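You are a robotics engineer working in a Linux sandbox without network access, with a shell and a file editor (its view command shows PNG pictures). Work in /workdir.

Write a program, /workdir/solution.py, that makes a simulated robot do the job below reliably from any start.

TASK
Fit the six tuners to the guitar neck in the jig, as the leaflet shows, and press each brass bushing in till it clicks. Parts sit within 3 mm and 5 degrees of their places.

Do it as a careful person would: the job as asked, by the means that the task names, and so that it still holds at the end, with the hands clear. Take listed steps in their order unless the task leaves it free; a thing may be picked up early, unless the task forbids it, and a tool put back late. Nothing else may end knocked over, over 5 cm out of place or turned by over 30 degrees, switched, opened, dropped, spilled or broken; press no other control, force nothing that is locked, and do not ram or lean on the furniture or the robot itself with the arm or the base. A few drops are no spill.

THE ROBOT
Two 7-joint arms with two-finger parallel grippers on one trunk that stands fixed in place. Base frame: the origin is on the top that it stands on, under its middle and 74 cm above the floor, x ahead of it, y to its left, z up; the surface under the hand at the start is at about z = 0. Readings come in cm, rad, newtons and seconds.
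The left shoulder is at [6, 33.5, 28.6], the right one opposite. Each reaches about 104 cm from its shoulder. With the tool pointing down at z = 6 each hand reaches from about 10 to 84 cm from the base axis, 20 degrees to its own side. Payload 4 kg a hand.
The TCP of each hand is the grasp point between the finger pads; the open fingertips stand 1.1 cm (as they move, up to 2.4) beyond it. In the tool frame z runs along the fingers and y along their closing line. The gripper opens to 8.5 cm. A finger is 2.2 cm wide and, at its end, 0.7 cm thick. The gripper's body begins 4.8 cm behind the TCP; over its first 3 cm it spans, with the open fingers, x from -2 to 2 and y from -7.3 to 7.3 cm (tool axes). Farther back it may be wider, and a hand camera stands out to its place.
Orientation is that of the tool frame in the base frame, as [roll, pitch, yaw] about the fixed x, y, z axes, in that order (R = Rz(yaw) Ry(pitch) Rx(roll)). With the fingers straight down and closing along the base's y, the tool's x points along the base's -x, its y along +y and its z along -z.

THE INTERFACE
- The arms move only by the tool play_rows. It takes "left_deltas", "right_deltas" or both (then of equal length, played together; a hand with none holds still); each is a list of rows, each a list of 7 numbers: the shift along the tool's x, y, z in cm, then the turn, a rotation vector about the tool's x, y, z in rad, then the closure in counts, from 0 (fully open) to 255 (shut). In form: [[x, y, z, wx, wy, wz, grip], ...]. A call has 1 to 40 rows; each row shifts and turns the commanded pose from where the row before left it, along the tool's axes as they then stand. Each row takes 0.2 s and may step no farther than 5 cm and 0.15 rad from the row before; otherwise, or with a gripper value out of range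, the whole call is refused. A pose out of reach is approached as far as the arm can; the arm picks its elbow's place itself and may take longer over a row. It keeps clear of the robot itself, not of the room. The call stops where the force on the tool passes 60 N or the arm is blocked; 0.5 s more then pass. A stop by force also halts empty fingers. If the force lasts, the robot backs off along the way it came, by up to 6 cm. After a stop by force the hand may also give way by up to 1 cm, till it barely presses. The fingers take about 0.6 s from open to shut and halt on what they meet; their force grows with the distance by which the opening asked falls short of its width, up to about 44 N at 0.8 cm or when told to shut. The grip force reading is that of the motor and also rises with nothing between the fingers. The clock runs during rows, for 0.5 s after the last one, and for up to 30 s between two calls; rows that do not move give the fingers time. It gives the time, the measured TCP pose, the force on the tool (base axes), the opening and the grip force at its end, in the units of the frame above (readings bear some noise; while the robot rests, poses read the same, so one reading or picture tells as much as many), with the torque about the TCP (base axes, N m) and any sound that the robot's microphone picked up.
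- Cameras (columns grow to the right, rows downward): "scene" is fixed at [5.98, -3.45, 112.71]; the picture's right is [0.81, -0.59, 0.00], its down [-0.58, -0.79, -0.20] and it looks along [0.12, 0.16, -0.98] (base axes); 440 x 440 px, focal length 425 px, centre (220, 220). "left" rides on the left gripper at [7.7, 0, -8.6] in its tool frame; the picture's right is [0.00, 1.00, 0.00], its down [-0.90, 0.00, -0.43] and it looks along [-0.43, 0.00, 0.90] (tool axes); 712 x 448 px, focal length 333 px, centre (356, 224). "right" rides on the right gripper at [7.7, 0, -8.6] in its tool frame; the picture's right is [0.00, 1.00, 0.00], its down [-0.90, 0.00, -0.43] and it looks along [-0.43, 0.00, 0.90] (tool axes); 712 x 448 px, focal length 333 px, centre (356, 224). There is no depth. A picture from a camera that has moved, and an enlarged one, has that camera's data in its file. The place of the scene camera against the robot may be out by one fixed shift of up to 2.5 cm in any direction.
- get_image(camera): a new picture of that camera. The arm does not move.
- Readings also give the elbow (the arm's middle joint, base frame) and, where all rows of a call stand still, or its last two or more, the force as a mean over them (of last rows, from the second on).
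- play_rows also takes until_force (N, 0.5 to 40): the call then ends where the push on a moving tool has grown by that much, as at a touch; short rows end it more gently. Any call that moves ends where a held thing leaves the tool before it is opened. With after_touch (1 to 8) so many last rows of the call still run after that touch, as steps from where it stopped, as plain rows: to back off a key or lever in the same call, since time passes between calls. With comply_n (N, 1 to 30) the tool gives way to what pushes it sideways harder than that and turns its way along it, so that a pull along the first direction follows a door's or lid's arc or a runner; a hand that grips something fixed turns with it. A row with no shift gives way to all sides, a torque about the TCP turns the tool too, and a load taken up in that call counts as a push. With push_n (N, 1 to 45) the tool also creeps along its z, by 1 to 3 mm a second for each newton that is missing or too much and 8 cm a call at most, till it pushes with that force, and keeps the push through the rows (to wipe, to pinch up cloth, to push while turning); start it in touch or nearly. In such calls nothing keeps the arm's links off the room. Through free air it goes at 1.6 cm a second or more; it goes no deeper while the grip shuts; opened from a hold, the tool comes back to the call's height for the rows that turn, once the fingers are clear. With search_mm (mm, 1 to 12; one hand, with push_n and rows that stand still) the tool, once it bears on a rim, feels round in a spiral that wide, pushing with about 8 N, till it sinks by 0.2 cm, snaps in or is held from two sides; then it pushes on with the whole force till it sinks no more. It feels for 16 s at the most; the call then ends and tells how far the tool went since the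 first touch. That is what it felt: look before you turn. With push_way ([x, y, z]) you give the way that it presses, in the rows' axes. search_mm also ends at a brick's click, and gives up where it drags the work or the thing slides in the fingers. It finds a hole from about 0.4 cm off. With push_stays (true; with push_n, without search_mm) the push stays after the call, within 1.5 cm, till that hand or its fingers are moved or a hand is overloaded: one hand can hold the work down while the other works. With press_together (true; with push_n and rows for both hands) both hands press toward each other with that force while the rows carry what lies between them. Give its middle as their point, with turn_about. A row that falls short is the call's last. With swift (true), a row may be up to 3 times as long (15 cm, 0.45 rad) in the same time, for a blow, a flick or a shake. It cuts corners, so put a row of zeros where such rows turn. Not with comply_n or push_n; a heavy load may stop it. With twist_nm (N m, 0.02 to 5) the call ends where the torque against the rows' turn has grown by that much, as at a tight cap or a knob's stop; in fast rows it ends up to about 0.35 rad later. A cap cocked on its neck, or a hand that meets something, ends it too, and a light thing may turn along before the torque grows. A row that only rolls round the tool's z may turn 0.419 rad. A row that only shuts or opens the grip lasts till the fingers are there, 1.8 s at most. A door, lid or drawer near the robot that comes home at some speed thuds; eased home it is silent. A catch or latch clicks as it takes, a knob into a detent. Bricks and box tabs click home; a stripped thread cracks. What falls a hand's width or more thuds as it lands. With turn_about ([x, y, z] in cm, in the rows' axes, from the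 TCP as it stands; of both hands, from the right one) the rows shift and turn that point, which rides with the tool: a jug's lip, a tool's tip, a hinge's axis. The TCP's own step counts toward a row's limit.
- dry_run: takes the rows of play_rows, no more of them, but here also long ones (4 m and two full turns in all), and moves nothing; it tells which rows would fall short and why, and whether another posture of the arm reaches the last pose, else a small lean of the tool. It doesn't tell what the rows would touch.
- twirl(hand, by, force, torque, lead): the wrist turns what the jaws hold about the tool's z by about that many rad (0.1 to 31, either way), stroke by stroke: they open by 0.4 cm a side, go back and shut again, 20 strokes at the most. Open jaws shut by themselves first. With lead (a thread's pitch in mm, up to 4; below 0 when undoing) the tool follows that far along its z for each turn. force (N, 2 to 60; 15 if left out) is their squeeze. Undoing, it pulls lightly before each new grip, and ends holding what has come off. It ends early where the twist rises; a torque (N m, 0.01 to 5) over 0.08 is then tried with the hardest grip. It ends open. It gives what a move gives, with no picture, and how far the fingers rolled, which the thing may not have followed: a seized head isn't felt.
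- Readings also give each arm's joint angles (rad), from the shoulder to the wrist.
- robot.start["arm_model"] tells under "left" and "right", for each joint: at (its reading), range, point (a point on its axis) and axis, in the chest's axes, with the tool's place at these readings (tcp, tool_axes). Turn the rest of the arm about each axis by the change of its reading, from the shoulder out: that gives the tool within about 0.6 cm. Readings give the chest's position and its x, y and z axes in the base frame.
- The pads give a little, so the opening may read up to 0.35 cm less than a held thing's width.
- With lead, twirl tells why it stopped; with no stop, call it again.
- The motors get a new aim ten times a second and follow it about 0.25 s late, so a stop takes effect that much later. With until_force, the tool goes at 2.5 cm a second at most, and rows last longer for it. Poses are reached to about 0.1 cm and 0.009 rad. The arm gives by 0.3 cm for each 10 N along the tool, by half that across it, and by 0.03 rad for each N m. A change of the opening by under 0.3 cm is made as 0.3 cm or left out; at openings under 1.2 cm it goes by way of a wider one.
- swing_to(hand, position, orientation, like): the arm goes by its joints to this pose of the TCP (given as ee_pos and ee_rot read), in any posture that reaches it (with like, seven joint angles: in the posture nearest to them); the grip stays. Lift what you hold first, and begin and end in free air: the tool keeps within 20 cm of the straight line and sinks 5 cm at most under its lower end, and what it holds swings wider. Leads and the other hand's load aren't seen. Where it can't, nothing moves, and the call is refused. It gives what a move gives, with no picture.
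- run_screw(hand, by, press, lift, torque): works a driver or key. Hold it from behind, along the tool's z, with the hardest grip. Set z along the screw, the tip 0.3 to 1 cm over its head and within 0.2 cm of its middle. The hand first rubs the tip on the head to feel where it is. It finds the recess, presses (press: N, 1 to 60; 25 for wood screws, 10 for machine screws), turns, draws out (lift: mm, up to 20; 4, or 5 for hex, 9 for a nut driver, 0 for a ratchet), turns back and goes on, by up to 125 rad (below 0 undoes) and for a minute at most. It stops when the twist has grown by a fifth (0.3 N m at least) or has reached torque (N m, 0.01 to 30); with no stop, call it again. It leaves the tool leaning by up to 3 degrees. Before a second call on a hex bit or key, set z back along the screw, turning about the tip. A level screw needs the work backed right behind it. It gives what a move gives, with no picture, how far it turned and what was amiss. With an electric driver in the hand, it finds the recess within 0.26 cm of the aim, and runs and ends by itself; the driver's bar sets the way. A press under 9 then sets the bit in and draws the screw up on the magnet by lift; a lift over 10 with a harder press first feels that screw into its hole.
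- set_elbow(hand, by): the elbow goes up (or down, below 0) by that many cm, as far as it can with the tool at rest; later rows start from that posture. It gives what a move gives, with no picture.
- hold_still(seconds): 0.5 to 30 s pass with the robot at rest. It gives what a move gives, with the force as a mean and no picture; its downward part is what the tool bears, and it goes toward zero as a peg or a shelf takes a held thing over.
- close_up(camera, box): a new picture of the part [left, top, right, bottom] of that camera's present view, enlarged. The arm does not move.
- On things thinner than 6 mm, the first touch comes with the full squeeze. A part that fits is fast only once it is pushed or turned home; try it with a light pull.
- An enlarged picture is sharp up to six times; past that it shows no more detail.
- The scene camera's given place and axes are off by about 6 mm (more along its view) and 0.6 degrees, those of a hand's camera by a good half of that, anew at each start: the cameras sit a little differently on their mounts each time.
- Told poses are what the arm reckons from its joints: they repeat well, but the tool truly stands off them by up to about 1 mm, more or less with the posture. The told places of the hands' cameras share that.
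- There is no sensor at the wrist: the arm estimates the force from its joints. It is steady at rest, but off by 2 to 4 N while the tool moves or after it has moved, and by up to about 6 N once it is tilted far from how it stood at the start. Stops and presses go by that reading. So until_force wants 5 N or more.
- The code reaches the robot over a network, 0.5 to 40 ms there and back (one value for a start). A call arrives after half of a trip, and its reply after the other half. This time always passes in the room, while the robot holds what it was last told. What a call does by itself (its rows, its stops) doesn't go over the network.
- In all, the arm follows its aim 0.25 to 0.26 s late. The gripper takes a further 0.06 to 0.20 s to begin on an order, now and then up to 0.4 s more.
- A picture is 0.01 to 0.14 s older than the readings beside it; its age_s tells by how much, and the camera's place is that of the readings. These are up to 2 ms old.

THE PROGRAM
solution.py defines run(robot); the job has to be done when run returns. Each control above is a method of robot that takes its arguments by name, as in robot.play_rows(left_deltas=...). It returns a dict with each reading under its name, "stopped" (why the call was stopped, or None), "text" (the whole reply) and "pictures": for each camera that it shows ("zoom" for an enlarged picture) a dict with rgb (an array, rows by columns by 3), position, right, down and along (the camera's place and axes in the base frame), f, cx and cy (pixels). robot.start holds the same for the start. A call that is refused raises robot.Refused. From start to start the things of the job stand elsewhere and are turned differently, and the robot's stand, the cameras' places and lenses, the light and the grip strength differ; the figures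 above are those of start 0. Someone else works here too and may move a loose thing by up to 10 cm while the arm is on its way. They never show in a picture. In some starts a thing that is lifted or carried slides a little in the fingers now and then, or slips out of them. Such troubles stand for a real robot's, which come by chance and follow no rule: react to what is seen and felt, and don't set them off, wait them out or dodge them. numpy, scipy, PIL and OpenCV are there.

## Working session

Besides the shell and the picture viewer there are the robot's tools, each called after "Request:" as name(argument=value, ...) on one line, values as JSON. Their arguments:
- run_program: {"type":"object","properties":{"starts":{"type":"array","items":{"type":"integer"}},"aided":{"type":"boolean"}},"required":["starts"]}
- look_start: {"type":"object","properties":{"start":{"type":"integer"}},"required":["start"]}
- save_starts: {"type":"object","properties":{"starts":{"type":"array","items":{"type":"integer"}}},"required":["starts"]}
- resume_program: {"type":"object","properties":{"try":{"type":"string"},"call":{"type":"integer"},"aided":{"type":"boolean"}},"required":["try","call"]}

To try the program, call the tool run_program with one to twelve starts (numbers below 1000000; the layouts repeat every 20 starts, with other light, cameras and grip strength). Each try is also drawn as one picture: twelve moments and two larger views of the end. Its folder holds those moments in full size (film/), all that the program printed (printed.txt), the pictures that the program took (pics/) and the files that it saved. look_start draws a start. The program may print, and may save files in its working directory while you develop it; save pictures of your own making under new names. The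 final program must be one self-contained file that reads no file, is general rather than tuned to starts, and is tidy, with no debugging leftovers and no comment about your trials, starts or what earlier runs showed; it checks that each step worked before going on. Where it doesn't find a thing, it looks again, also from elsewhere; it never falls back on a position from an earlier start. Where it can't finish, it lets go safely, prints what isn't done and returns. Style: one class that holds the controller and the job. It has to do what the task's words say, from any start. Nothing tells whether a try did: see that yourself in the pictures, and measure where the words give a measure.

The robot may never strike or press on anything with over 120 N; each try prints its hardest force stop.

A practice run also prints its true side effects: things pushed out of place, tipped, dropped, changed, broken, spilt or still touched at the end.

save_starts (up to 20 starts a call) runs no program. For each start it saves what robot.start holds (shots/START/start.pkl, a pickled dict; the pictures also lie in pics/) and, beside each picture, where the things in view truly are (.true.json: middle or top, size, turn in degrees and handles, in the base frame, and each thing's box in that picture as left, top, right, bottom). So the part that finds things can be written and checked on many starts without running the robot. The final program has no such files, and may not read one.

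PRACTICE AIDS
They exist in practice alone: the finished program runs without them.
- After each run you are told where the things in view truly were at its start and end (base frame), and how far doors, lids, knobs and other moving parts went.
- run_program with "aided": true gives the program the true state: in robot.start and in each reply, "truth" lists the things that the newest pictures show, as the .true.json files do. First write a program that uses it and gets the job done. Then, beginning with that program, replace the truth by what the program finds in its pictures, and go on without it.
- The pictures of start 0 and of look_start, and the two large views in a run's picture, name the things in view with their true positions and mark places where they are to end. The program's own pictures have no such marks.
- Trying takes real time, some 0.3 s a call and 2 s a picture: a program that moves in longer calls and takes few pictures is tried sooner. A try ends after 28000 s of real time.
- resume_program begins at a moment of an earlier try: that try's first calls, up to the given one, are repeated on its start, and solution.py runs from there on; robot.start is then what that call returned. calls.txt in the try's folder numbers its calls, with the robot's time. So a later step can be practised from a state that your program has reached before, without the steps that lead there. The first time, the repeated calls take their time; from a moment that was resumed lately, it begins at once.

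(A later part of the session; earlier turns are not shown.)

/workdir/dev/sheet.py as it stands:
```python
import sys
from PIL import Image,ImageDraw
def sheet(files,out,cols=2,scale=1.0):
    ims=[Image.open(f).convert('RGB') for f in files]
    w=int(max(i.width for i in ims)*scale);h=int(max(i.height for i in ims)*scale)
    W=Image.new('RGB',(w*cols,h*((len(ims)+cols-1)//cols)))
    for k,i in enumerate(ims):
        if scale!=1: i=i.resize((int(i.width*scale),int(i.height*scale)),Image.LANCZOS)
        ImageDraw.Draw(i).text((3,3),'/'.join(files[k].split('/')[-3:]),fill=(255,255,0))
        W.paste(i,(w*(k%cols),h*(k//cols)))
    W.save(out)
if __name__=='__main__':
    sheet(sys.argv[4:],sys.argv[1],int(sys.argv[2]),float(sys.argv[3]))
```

View /workdir/runs/054_start120/film.png

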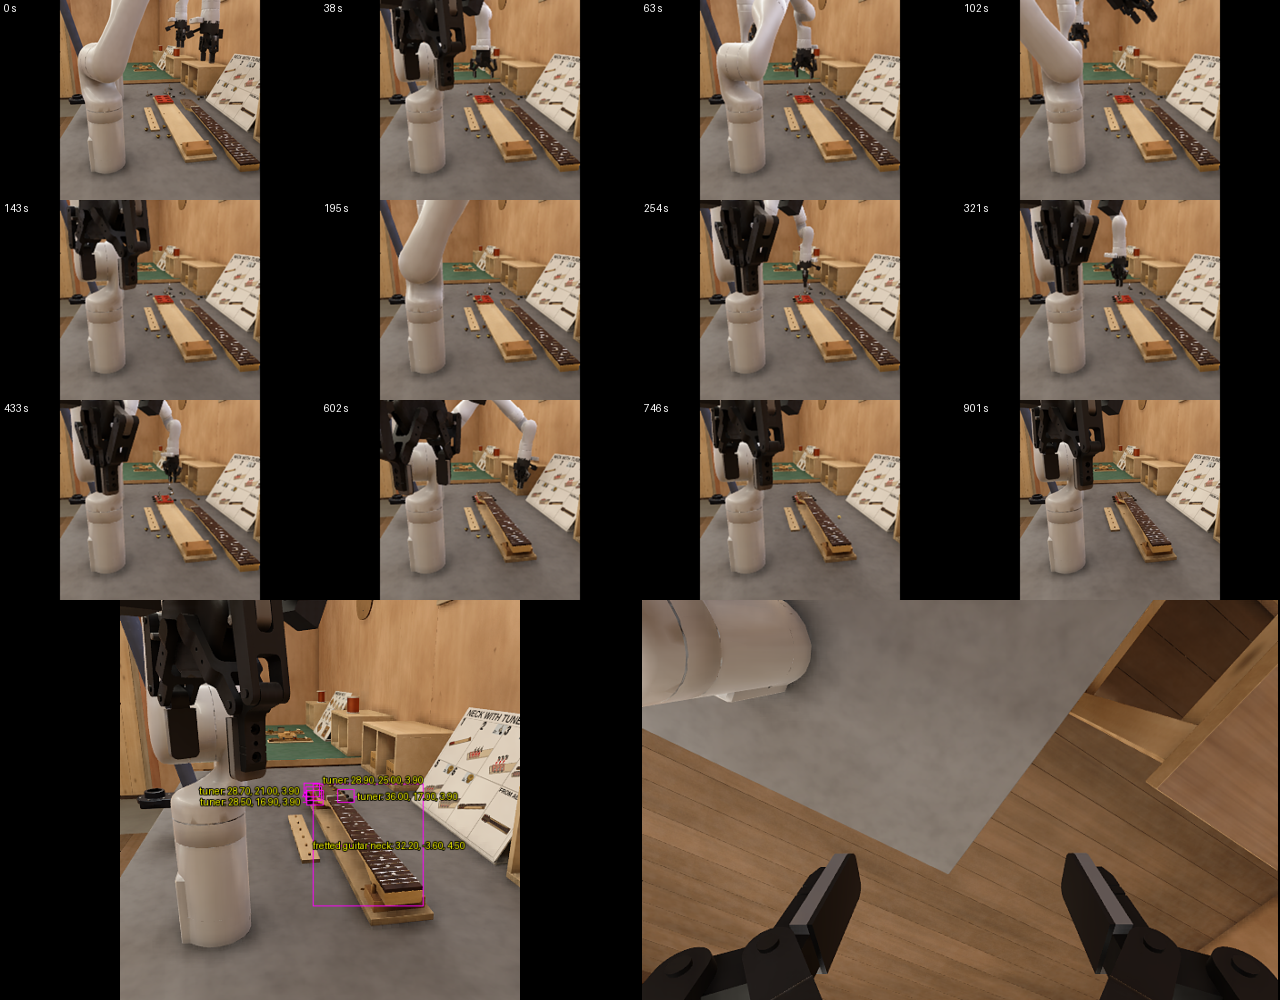

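View /tmp/x.jpg

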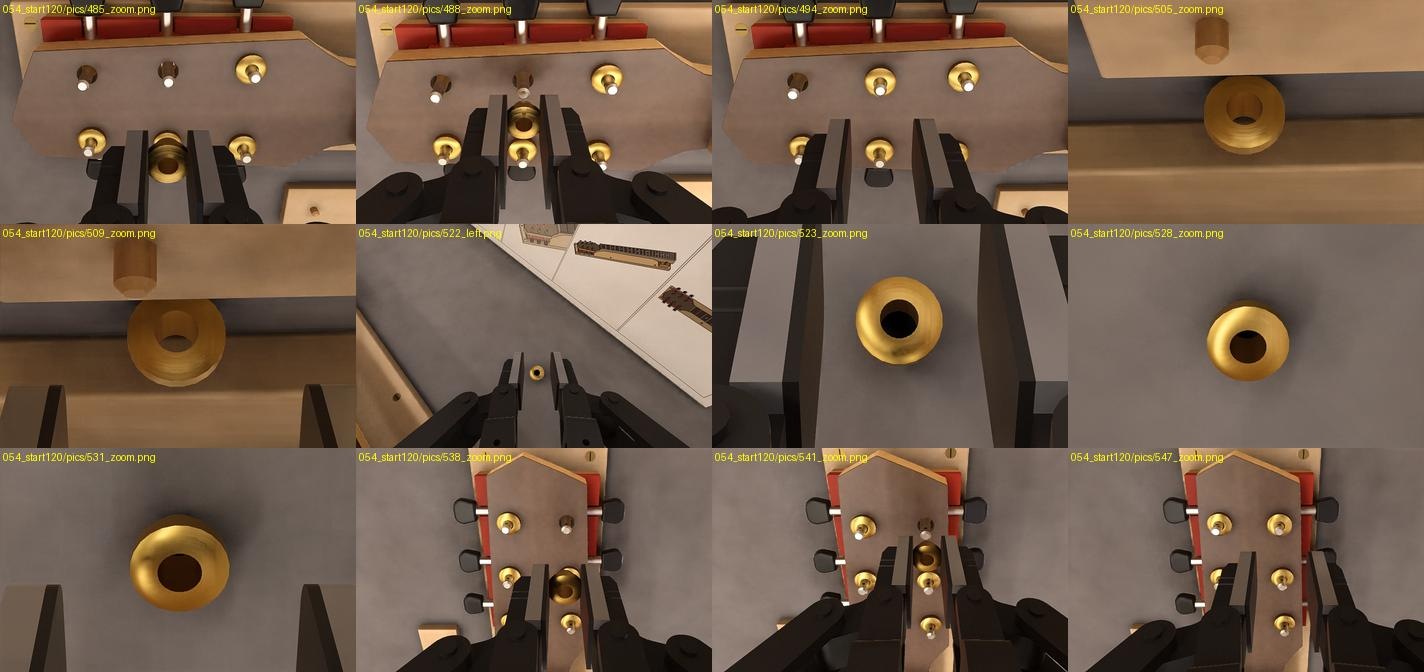

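Request:
run_program(starts=[130,131,132,133,134,135,136,137,138,139])

```text
start 130: the program ran to its end; ended at 736 s after 431 calls; force stops 0; side effects: none; picture: runs/055_start130/film.png
truly, at the start (base frame, cm): fretted guitar neck middle [53.6, -3.8, 1.4], turned -91.0 degrees; tuner middle [36.1, 43.5, 1.9], turned -39.0 degrees; tuner middle [44.8, 38.3, 1.9], turned -148.0 degrees; tuner middle [19.5, 20.6, 1.9], turned -107.0 degrees; tuner middle [27.5, 53.8, 1.9], turned 4.0 degrees; tuner middle [66.9, 31.5, 1.9], turned 56.0 degrees; tuner middle [51.4, 51.0, 1.9], turned 0.0 degrees; brass bushing middle [31.6, -4.6, 0.6], turned -105.0 degrees; brass bushing middle [46.0, 6.3, 0.6], turned -24.0 degrees; nut blanks carton middle [70.2, 47.0, 4.2], turned -93.0 degrees; leaflet middle [70.1, 5.1, 13.3], turned -87.0 degrees; fret wire carton middle [70.2, 65.0, 4.2], turned -88.0 degrees
truly, at the end (base frame, cm): fretted guitar neck middle [37.2, 1.3, 4.5], turned -90.0 degrees; tuner middle [33.8, 29.9, 3.9], turned -90.0 degrees; tuner middle [33.6, 26.0, 3.9], turned -90.0 degrees; tuner middle [33.4, 22.0, 3.9], turned -90.0 degrees; tuner middle [40.7, 29.9, 3.9], turned 90.0 degrees; tuner middle [41.0, 21.9, 3.9], turned 90.0 degrees; tuner middle [40.8, 25.9, 3.9], turned 90.0 degrees; brass bushing middle [39.5, 21.9, 4.4], turned -112.0 degrees; brass bushing middle [35.4, 29.9, 4.4], turned -171.0 degrees; brass bushing middle [39.1, 29.9, 4.4], turned -139.0 degrees; brass bushing middle [35.0, 21.9, 4.4], turned -24.0 degrees; brass bushing middle [35.2, 25.9, 4.4], turned -21.0 degrees; brass bushing middle [39.3, 25.9, 4.4], turned -123.0 degrees
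The job is done.

start 131: the program ran to its end; ended at 993 s after 520 calls; force stops 0; side effects: none; picture: runs/055_start131/film.png
truly, at the start (base frame, cm): fretted guitar neck middle [34.1, -26.1, 1.4], turned -90.0 degrees; tuner middle [7.2, 15.6, 1.9], turned 72.0 degrees; tuner middle [12.2, -2.5, 1.9], turned -39.0 degrees; tuner middle [35.7, 13.1, 1.9], turned -101.0 degrees; tuner middle [39.0, 28.2, 1.9], turned 117.0 degrees; tuner middle [18.4, 18.9, 1.9], turned 169.0 degrees; tuner middle [25.4, 16.3, 1.9], turned -49.0 degrees; brass bushing middle [41.5, -18.0, 0.6], turned -34.0 degrees; brass bushing middle [16.3, -42.5, 0.6], turned -97.0 degrees; brass bushing middle [14.3, -6.3, 0.6], turned -157.0 degrees; brass bushing middle [16.4, -19.6, 0.6], turned 10.0 degrees; brass bushing middle [15.4, -24.3, 0.6], turned 29.0 degrees; brass bushing middle [3.6, -16.7, 0.6], turned -51.0 degrees; strap pins carton middle [55.2, -63.0, 21.0], turned -98.0 degrees; nut blanks carton middle [55.2, 22.0, 4.2], turned -93.0 degrees; dots carton middle [55.2, -56.0, 4.2], turned -90.0 degrees
truly, at the end (base frame, cm): fretted guitar neck middle [22.2, -23.6, 4.5], turned -90.0 degrees; tuner middle [25.9, 1.0, 3.9], turned 90.0 degrees; tuner middle [18.4, -3.0, 3.9], turned -91.0 degrees; tuner middle [26.0, -3.0, 3.9], turned 91.0 degrees; tuner middle [25.7, 5.0, 3.9], turned 90.0 degrees; tuner middle [18.7, 1.0, 3.9], turned -90.0 degrees; tuner middle [18.9, 5.0, 3.9], turned -90.0 degrees; brass bushing middle [24.5, -3.0, 4.4], turned -67.0 degrees; brass bushing middle [24.1, 5.0, 4.4], turned 143.0 degrees; brass bushing middle [24.3, 1.0, 4.4], turned 37.0 degrees; brass bushing middle [20.0, -3.0, 4.4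], turned 39.0 degrees; brass bushing middle [20.4, 5.0, 4.4], turned 22.0 degrees; brass bushing middle [20.2, 1.0, 4.4], turned -60.0 degrees
the left hand cannot get there
the right hand cannot get there
Setback: the bushing has moved.
Setback: the bushing lies otherwise than was thought.
Setback: the bushing lies otherwise than was thought.
The job is done.

start 132: the program ran to its end; ended at 829 s after 465 calls; force stops 0; side effects: none; picture: runs/055_start132/film.png
truly, at the start (base frame, cm): fretted guitar neck middle [48.4, -5.0, 1.4], turned -88.0 degrees; tuner middle [36.6, 35.5, 1.9], turned -90.0 degrees; tuner middle [45.3, 38.5, 1.9], turned -90.0 degrees; tuner middle [58.2, 40.9, 1.9], turned 63.0 degrees; tuner middle [46.5, 46.0, 1.9], turned 34.0 degrees; tuner middle [32.5, 46.5, 1.9], turned 76.0 degrees; tuner middle [56.6, 50.7, 1.9], turned -28.0 degrees; brass bushing middle [58.1, 12.9, 0.6], turned 43.0 degrees; brass bushing middle [19.9, 29.1, 0.6], turned -119.0 degrees; brass bushing middle [16.2, 27.2, 0.6], turned 125.0 degrees; brass bushing middle [22.2, 24.3, 0.6], turned 117.0 degrees; nut blanks carton middle [70.2, 47.0, 4.2], turned -93.0 degrees; leaflet middle [71.2, 7.9, 13.3], turned -90.0 degrees; strap pins carton middle [70.2, -38.0, 21.0], turned -98.0 degrees; dots carton middle [70.2, -31.0, 4.2], turned -90.0 degrees; fret wire carton middle [70.2, 65.0, 4.2], turned -88.0 degrees
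truly, at the end (base frame, cm): fretted guitar neck middle [37.2, 1.5, 4.5], turned -90.0 degrees; tuner middle [33.4, 22.1, 3.9], turned -91.0 degrees; tuner middle [40.7, 30.1, 3.9], turned 90.0 degrees; tuner middle [41.0, 22.0, 3.9], turned 89.0 degrees; tuner middle [33.9, 30.1, 3.9], turned -90.0 degrees; tuner middle [33.7, 26.1, 3.9], turned -91.0 degrees; tuner middle [40.8, 26.0, 3.9], turned 88.0 degrees; brass bushing middle [39.5, 22.1, 4.4], turned 64.0 degrees; brass bushing middle [35.2, 26.1, 4.4], turned -171.0 degrees; brass bushing middle [39.3, 26.1, 4.4], turned -62.0 degrees; brass bushing middle [35.4, 30.1, 4.4], turned 153.0 degrees; brass bushing middle [35.0, 22.1, 4.4], turned 88.0 degrees; brass bushing middle [39.1, 30.1, 4.4], turned 11.0 degrees
Setback: the tuner does not lie in its seat.
The job is done.

start 133: the program ran to its end; ended at 706 s after 402 calls; force stops 0; side effects: none; picture: runs/055_start133/film.png
truly, at the start (base frame, cm): fretted guitar neck middle [53.3, -7.8, 1.4], turned -46.0 degrees; tuner middle [16.1, -12.5, 1.9], turned -137.0 degrees; tuner middle [12.3, -0.9, 1.9], turned -160.0 degrees; tuner middle [19.7, -19.5, 1.9], turned 150.0 degrees; tuner middle [19.2, 6.3, 1.9], turned 92.0 degrees; tuner middle [13.9, 13.3, 1.9], turned 135.0 degrees; tuner middle [26.7, 21.9, 1.9], turned 67.0 degrees; brass bushing middle [62.5, -30.2, 0.6], turned -180.0 degrees; brass bushing middle [45.4, -42.5, 0.6], turned -12.0 degrees; brass bushing middle [35.4, -39.5, 0.6], turned -105.0 degrees; brass bushing middle [23.4, -34.7, 0.6], turned -62.0 degrees; brass bushing middle [32.1, -36.9, 0.6], turned -29.0 degrees; leaflet middle [60.4, 8.1, 13.3], turned -46.0 degrees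; nut blanks carton middle [37.6, 33.4, 4.2], turned -48.0 degrees
truly, at the end (base frame, cm): fretted guitar neck middle [46.6, -22.2, 4.5], turned -45.0 degrees; tuner middle [29.3, -10.3, 3.9], turned -45.0 degrees; tuner middle [26.6, -7.3, 3.9], turned -47.0 degrees; tuner middle [34.7, -4.9, 3.9], turned 135.0 degrees; tuner middle [23.9, -4.4, 3.9], turned -45.0 degrees; tuner middle [31.7, -2.2, 3.9], turned 135.0 degrees; tuner middle [28.8, 0.5, 3.9], turned 135.0 degrees; brass bushing middle [27.8, -6.2, 4.4], turned -90.0 degrees; brass bushing middle [30.7, -3.3, 4.4], turned -176.0 degrees; brass bushing middle [27.7, -0.6, 4.4], turned 8.0 degrees; brass bushing middle [33.6, -6.0, 4.4], turned -108.0 degrees; brass bushing middle [30.4, -9.2, 4.4], turned -35.0 degrees; brass bushing middle [25.1, -3.2, 4.4], turned 17.0 degrees; fret wire carton middle [24.9, 46.1, 4.2], turned -43.0 degrees
The job is done.

start 134: the program ran to its end; ended at 802 s after 456 calls; force stops 0; side effects: none; picture: runs/055_start134/film.png
truly, at the start (base frame, cm): fretted guitar neck middle [51.6, -7.1, 1.4], turned -94.0 degrees; tuner middle [32.1, 35.0, 1.9], turned 111.0 degrees; tuner middle [37.8, 47.7, 1.9], turned -26.0 degrees; tuner middle [16.9, 19.1, 1.9], turned -64.0 degrees; tuner middle [49.1, 41.4, 1.9], turned -82.0 degrees; tuner middle [56.4, 46.6, 1.9], turned 148.0 degrees; tuner middle [15.9, 33.3, 1.9], turned 40.0 degrees; brass bushing middle [20.9, 24.8, 0.6], turned -51.0 degrees; brass bushing middle [27.6, 27.2, 0.6], turned 165.0 degrees; brass bushing middle [29.3, 19.9, 0.6], turned 19.0 degrees; leaflet middle [70.3, 2.8, 13.3], turned -93.0 degrees; nut blanks carton middle [70.2, 47.0, 4.2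], turned -93.0 degrees
truly, at the end (base frame, cm): fretted guitar neck middle [37.3, 1.4, 4.5], turned -90.0 degrees; tuner middle [33.4, 22.0, 3.9], turned -89.0 degrees; tuner middle [41.0, 22.0, 3.9], turned 89.0 degrees; tuner middle [33.6, 26.0, 3.9], turned -89.0 degrees; tuner middle [33.8, 30.0, 3.9], turned -90.0 degrees; tuner middle [40.6, 30.0, 3.9], turned 91.0 degrees; tuner middle [40.9, 26.1, 3.9], turned 90.0 degrees; brass bushing middle [39.3, 26.0, 4.4], turned 165.0 degrees; brass bushing middle [35.4, 30.0, 4.4], turned -113.0 degrees; brass bushing middle [35.2, 26.0, 4.4], turned 157.0 degrees; brass bushing middle [39.1, 30.0, 4.4], turned 167.0 degrees; brass bushing middle [39.5, 22.0, 4.4], turned -64.0 degrees; brass bushing middle [35.0, 22.0, 4.4], turned 38.0 degrees
The job is done.

start 135: the program ran to its end; ended at 717 s after 418 calls; force stops 0; side effects: none; picture: runs/055_start135/film.png
truly, at the start (base frame, cm): fretted guitar neck middle [45.1, -15.1, 1.4], turned -95.0 degrees; tuner middle [43.3, 48.7, 1.9], turned -13.0 degrees; tuner middle [13.3, 14.0, 1.9], turned 111.0 degrees; tuner middle [6.8, 19.5, 1.9], turned 93.0 degrees; tuner middle [25.4, 28.1, 1.9], turned -27.0 degrees; tuner middle [26.3, 37.2, 1.9], turned -85.0 degrees; tuner middle [41.8, 34.6, 1.9], turned 96.0 degrees; strap pins carton middle [65.2, -43.0, 21.0], turned -98.0 degrees; dots carton middle [65.2, -36.0, 4.2], turned -90.0 degrees; leaflet middle [65.0, 8.3, 13.3], turned -92.0 degrees; ferrules carton middle [65.2, -54.0, 4.2], turned -87.0 degrees; nut blanks carton middle [65.2, 42.0, 4.2], turned -93.0 degrees
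truly, at the end (base frame, cm): fretted guitar neck middle [32.2, -3.6, 4.5], turned -90.0 degrees; tuner middle [35.7, 25.0, 3.9], turned 90.0 degrees; tuner middle [36.0, 17.0, 3.9], turned 91.0 degrees; tuner middle [35.9, 21.0, 3.9], turned 90.0 degrees; tuner middle [28.4, 17.0, 3.9], turned -92.0 degrees; tuner middle [28.7, 21.0, 3.9], turned -90.0 degrees; tuner middle [28.9, 25.0, 3.9], turned -91.0 degrees; brass bushing middle [30.4, 25.0, 4.4], turned -172.0 degrees; brass bushing middle [34.5, 17.0, 4.4], turned 53.0 degrees; brass bushing middle [34.3, 21.0, 4.4], turned 29.0 degrees; brass bushing middle [30.2, 21.0, 4.4], turned -173.0 degrees; brass bushing middle [30.0, 17.0, 4.4], turned 85.0 degrees; brass bushing middle [34.1, 25.0, 4.4], turned -27.0 degrees
The job is done.

start 136: the program ran to its end; ended at 742 s after 423 calls; force stops 0; side effects: none; picture: runs/055_start136/film.png
truly, at the start (base frame, cm): fretted guitar neck middle [52.0, 0.9, 1.4], turned 91.0 degrees; tuner middle [39.3, 42.7, 1.9], turned 117.0 degrees; tuner middle [17.6, 34.4, 1.9], turned 126.0 degrees; tuner middle [20.4, 27.5, 1.9], turned -66.0 degrees; tuner middle [42.6, 48.9, 1.9], turned 175.0 degrees; tuner middle [51.2, 50.9, 1.9], turned 102.0 degrees; tuner middle [53.0, 43.1, 1.9], turned -81.0 degrees; brass bushing middle [30.1, 1.0, 0.6], turned -126.0 degrees; brass bushing middle [44.4, 1.2, 0.6], turned 123.0 degrees; brass bushing middle [28.7, -12.9, 0.6], turned 84.0 degrees; nut blanks carton middle [70.2, 47.0, 4.2], turned -93.0 degrees; leaflet middle [69.1, 13.5, 13.3], turned -92.0 degrees; fret wire carton middle [70.2, 65.0, 4.2], turned -88.0 degrees
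truly, at the end (base frame, cm): fretted guitar neck middle [37.1, 1.4, 4.5], turned -90.0 degrees; tuner middle [33.6, 26.0, 3.9], turned -90.0 degrees; tuner middle [41.0, 22.0, 3.9], turned 90.0 degrees; tuner middle [33.4, 21.9, 3.9], turned -89.0 degrees; tuner middle [33.8, 30.0, 3.9], turned -91.0 degrees; tuner middle [40.6, 30.0, 3.9], turned 90.0 degrees; tuner middle [40.8, 26.0, 3.9], turned 91.0 degrees; brass bushing middle [35.2, 26.0, 4.4], turned 108.0 degrees; brass bushing middle [34.9, 22.0, 4.4], turned -7.0 degrees; brass bushing middle [35.4, 30.0, 4.4], turned -164.0 degrees; brass bushing middle [39.3, 25.9, 4.4], turned -123.0 degrees; brass bushing middle [39.4, 21.9, 4.4], turned 83.0 degrees; brass bushing middle [39.1, 30.0, 4.4], turned 80.0 degrees
The job is done.

start 137: the program ran to its end; ended at 867 s after 498 calls; force stops 0; side effects: none; picture: runs/055_start137/film.png
truly, at the start (base frame, cm): fretted guitar neck middle [50.3, -36.3, 1.4], turned -90.0 degrees; tuner middle [30.9, -4.4, 1.9], turned -168.0 degrees; tuner middle [48.6, -0.1, 1.9], turned -98.0 degrees; tuner middle [15.2, -15.1, 1.9], turned -74.0 degrees; tuner middle [56.7, -9.9, 1.9], turned 1.0 degrees; tuner middle [59.5, 2.9, 1.9], turned 7.0 degrees; tuner middle [50.4, 19.5, 1.9], turned -55.0 degrees; brass bushing middle [43.5, -46.5, 0.6], turned -145.0 degrees; brass bushing middle [42.3, -2.7, 0.6], turned 78.0 degrees; brass bushing middle [30.4, -40.4, 0.6], turned -43.0 degrees; leaflet middle [71.3, -32.3, 13.3], turned -90.0 degrees; nut blanks carton middle [70.2, 7.0, 4.2], turned -93.0 degrees
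truly, at the end (base frame, cm): fretted guitar neck middle [37.2, -38.6, 4.5], turned -90.0 degrees; tuner middle [33.4, -18.0, 3.9], turned -90.0 degrees; tuner middle [33.6, -14.0, 3.9], turned -90.0 degrees; tuner middle [41.0, -18.0, 3.9], turned 90.0 degrees; tuner middle [33.9, -10.0, 3.9], turned -90.0 degrees; tuner middle [40.9, -14.1, 3.9], turned 90.0 degrees; tuner middle [40.7, -10.1, 3.9], turned 90.0 degrees; brass bushing middle [39.5, -18.0, 4.4], turned -73.0 degrees; brass bushing middle [35.2, -14.0, 4.4], turned -123.0 degrees; brass bushing middle [35.0, -18.0, 4.4], turned 36.0 degrees; brass bushing middle [39.3, -14.0, 4.4], turned -177.0 degrees; brass bushing middle [39.1, -10.0, 4.4], turned -122.0 degrees; brass bushing middle [35.4, -10.0, 4.4], turned 98.0 degrees
Setback: the bushing has moved.
The job is done.

start 138: the program ran to its end; ended at 818 s after 472 calls; force stops 0; side effects: none; picture: runs/055_start138/film.png
truly, at the start (base frame, cm): fretted guitar neck middle [43.2, -13.0, 1.4], turned -91.0 degrees; tuner middle [32.1, 40.4, 1.9], turned 57.0 degrees; tuner middle [24.0, 20.5, 1.9], turned -167.0 degrees; tuner middle [48.0, 54.0, 1.9], turned -78.0 degrees; tuner middle [13.1, 26.1, 1.9], turned -62.0 degrees; tuner middle [48.0, 23.9, 1.9], turned -111.0 degrees; tuner middle [45.0, 33.8, 1.9], turned 162.0 degrees; brass bushing middle [50.7, 8.6, 0.6], turned 40.0 degrees; nut blanks carton middle [65.2, 42.0, 4.2], turned -93.0 degrees; fret wire carton middle [65.2, 60.0, 4.2], turned -88.0 degrees; leaflet middle [65.6, 3.0, 13.3], turned -90.0 degrees
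truly, at the end (base frame, cm): fretted guitar neck middle [32.2, -3.6, 4.5], turned -90.0 degrees; tuner middle [35.8, 21.0, 3.9], turned 90.0 degrees; tuner middle [28.4, 17.0, 3.9], turned -89.0 degrees; tuner middle [35.6, 25.0, 3.9], turned 90.0 degrees; tuner middle [28.6, 21.0, 3.9], turned -90.0 degrees; tuner middle [36.0, 17.0, 3.9], turned 91.0 degrees; tuner middle [28.8, 25.0, 3.9], turned -91.0 degrees; brass bushing middle [30.1, 21.0, 4.4], turned 57.0 degrees; brass bushing middle [30.0, 17.0, 4.4], turned -109.0 degrees; brass bushing middle [34.2, 21.0, 4.4], turned -64.0 degrees; brass bushing middle [34.5, 17.0, 4.4], turned -23.0 degrees; brass bushing middle [34.0, 25.0, 4.4], turned -102.0 degrees; brass bushing middle [30.3, 25.0, 4.4], turned 40.0 degrees
Setback: the bushing has moved.
The job is done.

start 139: the program ran to its end; ended at 748 s after 451 calls; force stops 0; side effects: none; picture: runs/055_start139/film.png
truly, at the start (base frame, cm): fretted guitar neck middle [55.5, -14.7, 1.4], turned -44.0 degrees; tuner middle [20.6, 12.7, 1.9], turned 49.0 degrees; tuner middle [16.9, -19.4, 1.9], turned 7.0 degrees; tuner middle [16.7, 6.5, 1.9], turned -43.0 degrees; tuner middle [21.5, -10.8, 1.9], turned 35.0 degrees; tuner middle [13.3, 19.4, 1.9], turned -2.0 degrees; tuner middle [11.8, -3.8, 1.9], turned -75.0 degrees; brass bushing middle [50.5, 1.9, 0.6], turned -16.0 degrees; brass bushing middle [45.3, -40.8, 0.6], turned -171.0 degrees; brass bushing middle [36.9, -21.7, 0.6], turned -94.0 degrees; brass bushing middle [37.3, -39.4, 0.6], turned 104.0 degrees; brass bushing middle [24.2, -26.1, 0.6], turned 148.0 degrees; brass bushing middle [37.4, -32.4, 0.6], turned -148.0 degrees; leaflet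 middle [65.5, 6.0, 13.3], turned -45.0 degrees
truly, at the end (base frame, cm): fretted guitar neck middle [46.4, -22.2, 4.5], turned -45.0 degrees; tuner middle [31.6, -2.3, 3.9], turned 135.0 degrees; tuner middle [34.6, -5.0, 3.9], turned 135.0 degrees; tuner middle [23.8, -4.4, 3.9], turned -45.0 degrees; tuner middle [29.2, -10.3, 3.9], turned -46.0 degrees; tuner middle [28.7, 0.4, 3.9], turned 135.0 degrees; tuner middle [26.6, -7.4, 3.9], turned -44.0 degrees; brass bushing middle [24.9, -3.3, 4.4], turned -38.0 degrees; brass bushing middle [27.6, -0.7, 4.4], turned -64.0 degrees; brass bushing middle [30.3, -9.2, 4.4], turned -166.0 degrees; brass bushing middle [30.5, -3.4, 4.4], turned -158.0 degrees; brass bushing middle [27.6, -6.2, 4.4], turned 152.0 degrees; brass bushing middle [33.5, -6.0, 4.4], turned -67.0 degrees; fret wire carton middle [24.9, 46.1, 4.2], turned -43.0 degrees
the left hand cannot get there
The job is done.
```

```bash
cd /workdir && cmp solution.py runs/055_start139/solution.py && echo same; grep -n -i -E "truth|open\(|pickle|start [0-9]|trial|earlier run|debug|imwrite|\.save\(|TODO" solution.py; echo ---; grep -n -E "^class |^def |^import |^from " solution.py; echo ---; grep -n "print(" solution.py; echo ---; grep -n -B14 -A4 -E "lies otherwise than was thought|does not lie in its seat" solution.py | head -120; python3 -m pyflakes solution.py 2>&1 | head
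```

```text
same
---
8:import re
9:from contextlib import suppress
10:from itertools import product
11:from types import SimpleNamespace as Record
13:import cv2
14:import numpy as np
15:from scipy.ndimage import gaussian_filter1d
16:from scipy.optimize import least_squares
17:from scipy.spatial import ConvexHull
18:from scipy.spatial.transform import Rotation
44:class Setback(Exception):
50:def shift(x=0.0, y=0.0, z=0.0):
56:def spin(x=0.0, y=0.0, z=0.0):
62:def inverse(pose):
66:def carry(pose, points):
70:def unit(vectors):
74:def heading(pose):
78:def tilt(pose):
82:def wrap(angle):
86:def turn_between(first, second):
91:def distance(first, second):
95:def levelled(pose, z=0.0):
99:def rolled_like(pose, model):
105:def pointing_down(yaw, lean=0.0):
110:def camera_over(target, reach, yaw, slant=0.0):
116:def fingertip(opening):
121:def block(pose, low, high, radius=0.0):
127:def boxes(*corners):
131:def placed(pose, blocks, margin=0.0):
135:def capsule(first, second, radius):
141:def gaps(points, radii, blocks):
152:def nearby(blocks, point, radius):
156:def hand_balls(opening):
175:def read_arm(start, hand):
187:def forward(arm, postures):
201:def follow(arm, postures, goal, rounds=4):
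215:def postures_for(arm, goal):
246:def ball_angles(rotations):
253:def strain(postures):
264:def edge_rows(first, second, one_face, other_face, sharp, step):
276:def solid(corners, step=0.15, creases=False):
289:def contour(points, z, step=0.15, face=1, sharp=True):
296:def circle(radius, x=0.0, y=0.0, sides=24):
301:def lathe(*rings):
305:def slab(half_outline, bottom, top, bevel):
314:def box_corners(low, high):
318:def make_shape(pieces, red=False):
325:def tuner_shape():
335:def bushing_shape():
342:def nest_shape():
353:def head_pieces():
360:def neck_half_width(x):
364:def inlay_dots():
370:def neck_shape():
376:def plate_shape(first, last, half_width, z):
381:def fixtures():
444:def grips_for(part):
476:def pads_free(grip, pose):
482:def grips_alone(tool, width, blocks):
489:def slant(tool):
493:def slant_cost(tool):
497:def way_in(tool, opening, blocks):
519:def in_view(tool, point, blocks):
525:def drop_height(tool, width):
533:def aim(view, mount):
540:def make_view(picture, mount, tool, opening):
554:def project(view, points):
559:def ground(view, pixels, z):
566:def screened(points, eye, planes):
574:def in_sight(view, points, border=3):
582:def covered_by(view, *things):
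588:def visible_edges(view, shape, pose):
612:def sample(image, pixels):
617:def redness(rgb):
621:def edge_offsets(view, edges, reach, red):
642:def fit(views, shape, pose, slack, reach=0.3, origin=None):
678:def edge_maps(view, shrink):
692:def search(views, shape, poses, radius, keep=3):
714:def locate(views, shape, poses, radius, slack, keep=3):
720:def blobs(mask, least=1):
727:def rectangle(points):
733:def nest_guesses(view):
741:def settle_jig(wide, close, guess):
750:def spots(image, size):
760:def neck_guess(view, level=0.0):
782:def settle_neck(view, pose):
789:def spot_neck(view):
797:def part_spots(view, kind):
813:def resting_poses(view, pixel, kind, blocks):
830:def settle(views, kind, pose):
838:def pivoted(view, pose, tool):
846:def lowest(kind, pose):
850:def leaning_poses(view, kind, pose):
859:def identify(view, kind, groups):
879:class TunerFitter:
1930:def run(robot):
---
1103:                print(f"{hand} hand: {reason}")
1196:                print(reason)
1209:                print(reason)
1868:            print(f"Setback: {reason}.")
1925:            print("The job is done.")
1927:            print("Not done:", ", ".join(missing) or "the whole job")
---
1452-        self.failed.append(planned @ plan.grip)
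1453-        self.park(OTHER[hand])
1454-        self.set_opening(hand, plan.opening)
1455-        self.travel(hand, plan.start)
1456-        self.way_out[hand] = shift(z=0.5) @ self.aimed[hand]
1457-        if plan.back > HOVER and self.glide(hand, planned @ plan.grip @ shift(z=-HOVER), 1.0, until_force=8):
1458-            raise Setback(f"the hand does not get in to the {kind.name}")
1459-        pose, far = self.examine(hand, kind, carry(planned, kind.mark), planned)
1460-        if pose is None or self.accounted_for(kind, pose, besides=part):
1461-            self.forget(part)
1462-            raise Setback(f"the {kind.name} is not where it was")
1463-        part.pose = rolled_like(pose, planned) if kind is BUSHING else pose
1464-        if (distance(part.pose, planned) > 1.5 or np.linalg.norm(turn_between(planned, part.pose)) > 0.3
1465-                or way_in(part.pose @ plan.grip, plan.opening, self.room_blocks(without=part))[0] > plan.tight + 2):
1466:            raise Setback(f"the {kind.name} lies otherwise than was thought")
1467-        stopped = self.glide(hand, part.pose @ plan.grip @ shift(z=-2.5), 1.0, until_force=8)
1468-        self.rest(hand, 1)
1469-        near = self.look(hand, carry(part.pose, kind.shape.edges[:, :3]), 0.8)
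1470-        part.pose, support = settle([far, near], kind, part.pose)
--
1675-    def revisit(self, seat):
1676-        """Come back to a bushing that lies in its seat but has not clicked."""
1677-        hand = self.nest_hand()
1678-        self.park(OTHER[hand])
1679-        self.set_opening(hand, 2.3)
1680-        above = shift(z=HOVER + 2) @ self.jig @ seat.pose
1681-        self.reach(hand, [above @ pointing_down(k * np.pi / 6) for k in range(12)])
1682-        self.finish(hand, seat.part, seat)
1683-
1684-    def finish(self, hand, part, seat):
1685-        """Check that the part under the hand lies in its seat, and if it is a bushing, press it."""
1686-        view, goal = self.look_at_seat(hand, seat)
1687-        if not self.confirm(view, part, seat, goal):
1688-            self.scan(hand, self.look(hand))
1689:            raise Setback(f"the {part.kind.name} does not lie in its seat")
1690-        if seat.kind is BUSHING:
1691-            self.press(hand, seat, goal)
1692-        else:
1693-            self.check_tuners(view, goal @ inverse(seat.pose))
python3.13: No module named pyflakes
```

```bash
cd /workdir && ls runs/055_start131/pics/*.png | wc -l; python3 dev/sheet.py /tmp/a.jpg 8 0.28 $(ls runs/055_start131/pics/*.png | tail -64); python3 dev/sheet.py /tmp/b.jpg 8 0.28 $(ls runs/055_start132/pics/*.png | sed -n 20,83p)
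```

```text
125
```

View /tmp/a.jpg

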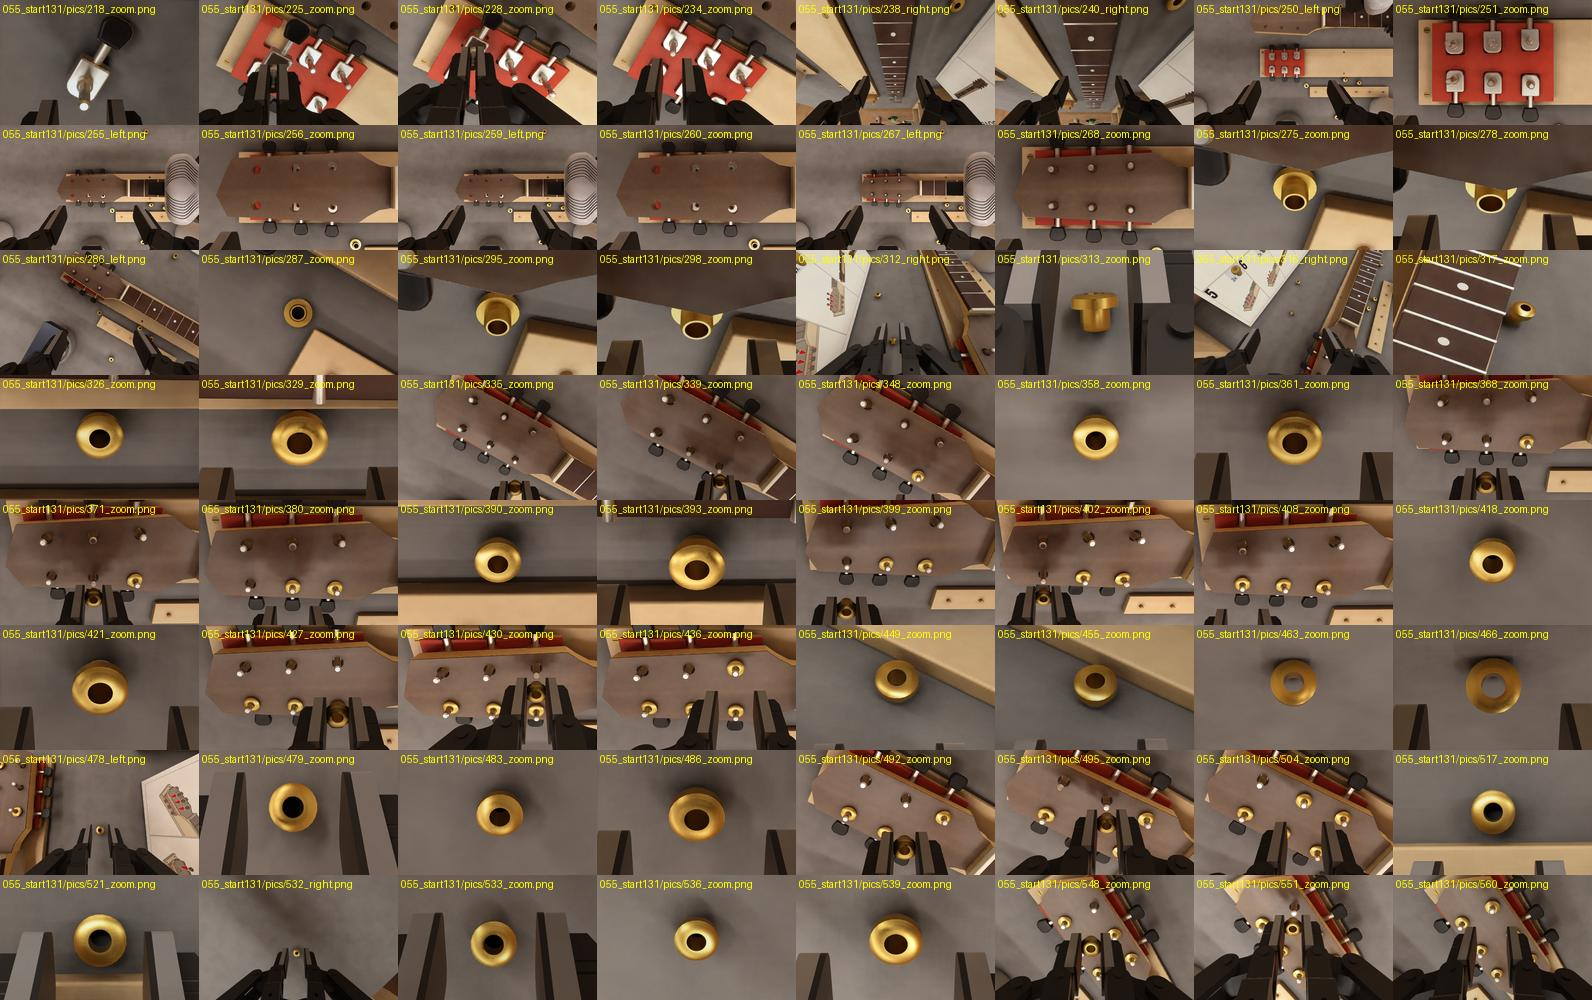

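View /tmp/b.jpg

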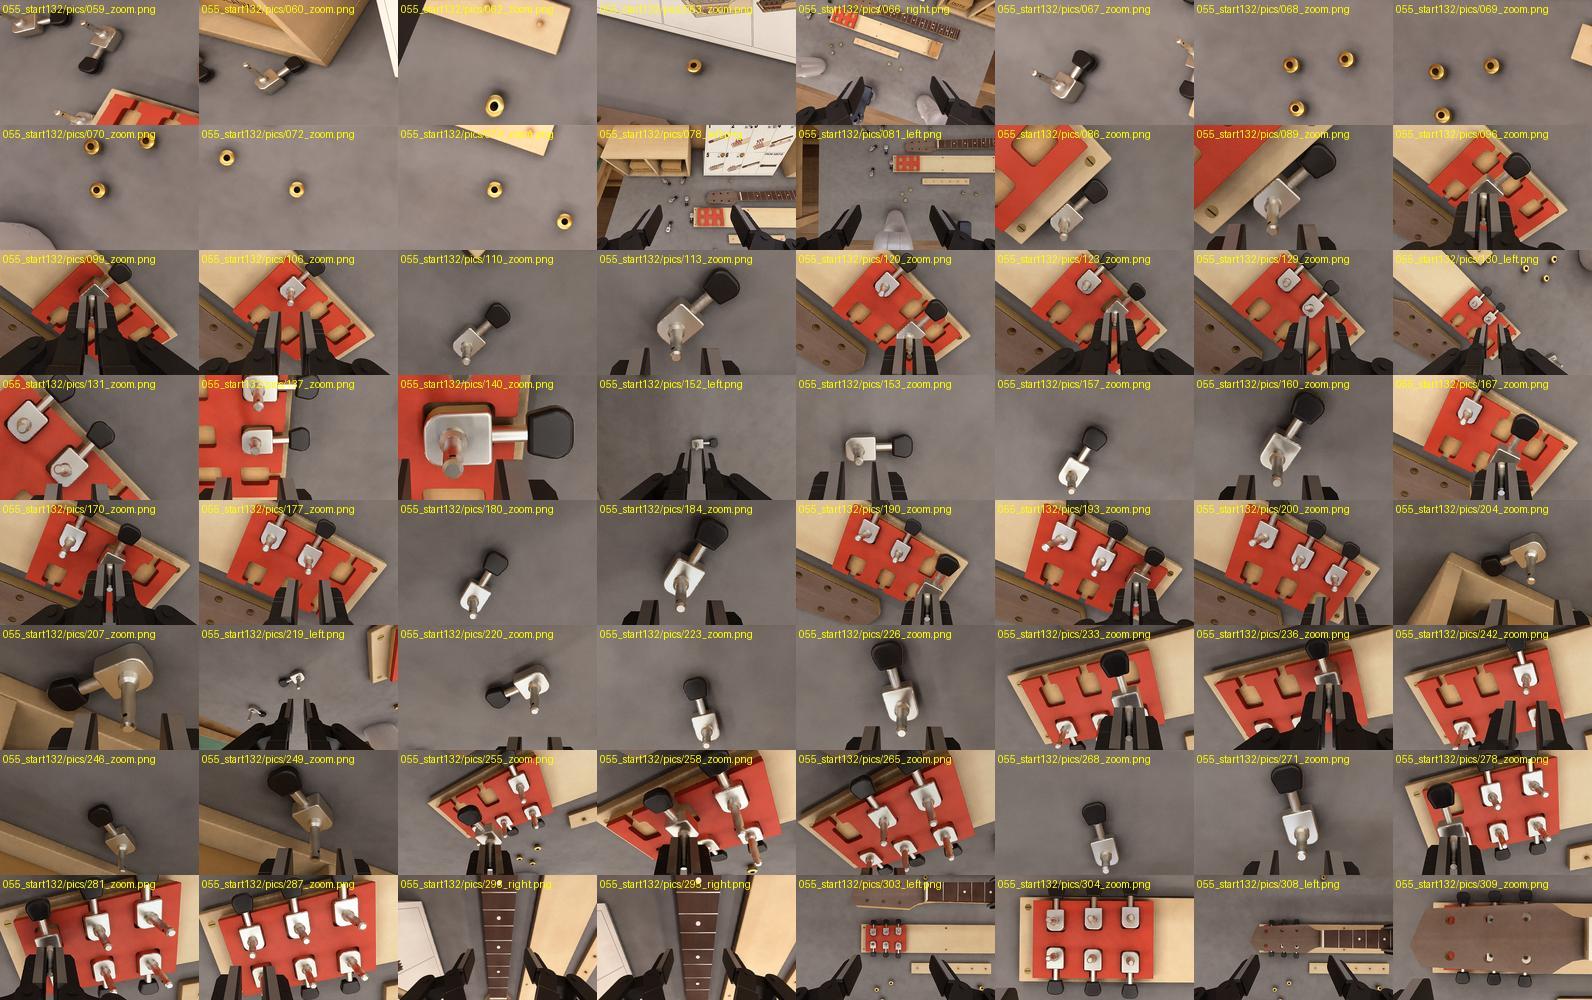

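```bash
cd /workdir && grep -H -v "cannot get there" runs/05[45]_start*/printed.txt | sed 's#runs/##; s#/printed.txt##' | grep -v "The job is done"; grep -l "The job is done" runs/05[45]_start*/printed.txt | wc -l; for d in runs/05[45]_start*; do cmp -s solution.py $d/solution.py || echo differs $d; done
```

```text
054_start120:Setback: the tuner slipped out of the fingers.
054_start120:Setback: the bushing slipped out of the fingers.
054_start125:Setback: the tuner slipped out of the fingers.
054_start125:Setback: the bushing sits badly in the fingers.
054_start125:Setback: the bushing lies otherwise than was thought.
054_start126:Setback: the tuner slipped out of the fingers.
054_start126:Setback: no clear way for the left arm.
054_start127:Setback: the bushing has moved.
055_start131:Setback: the bushing has moved.
055_start131:Setback: the bushing lies otherwise than was thought.
055_start131:Setback: the bushing lies otherwise than was thought.
055_start132:Setback: the tuner does not lie in its seat.
055_start137:Setback: the bushing has moved.
055_start138:Setback: the bushing has moved.
20
```

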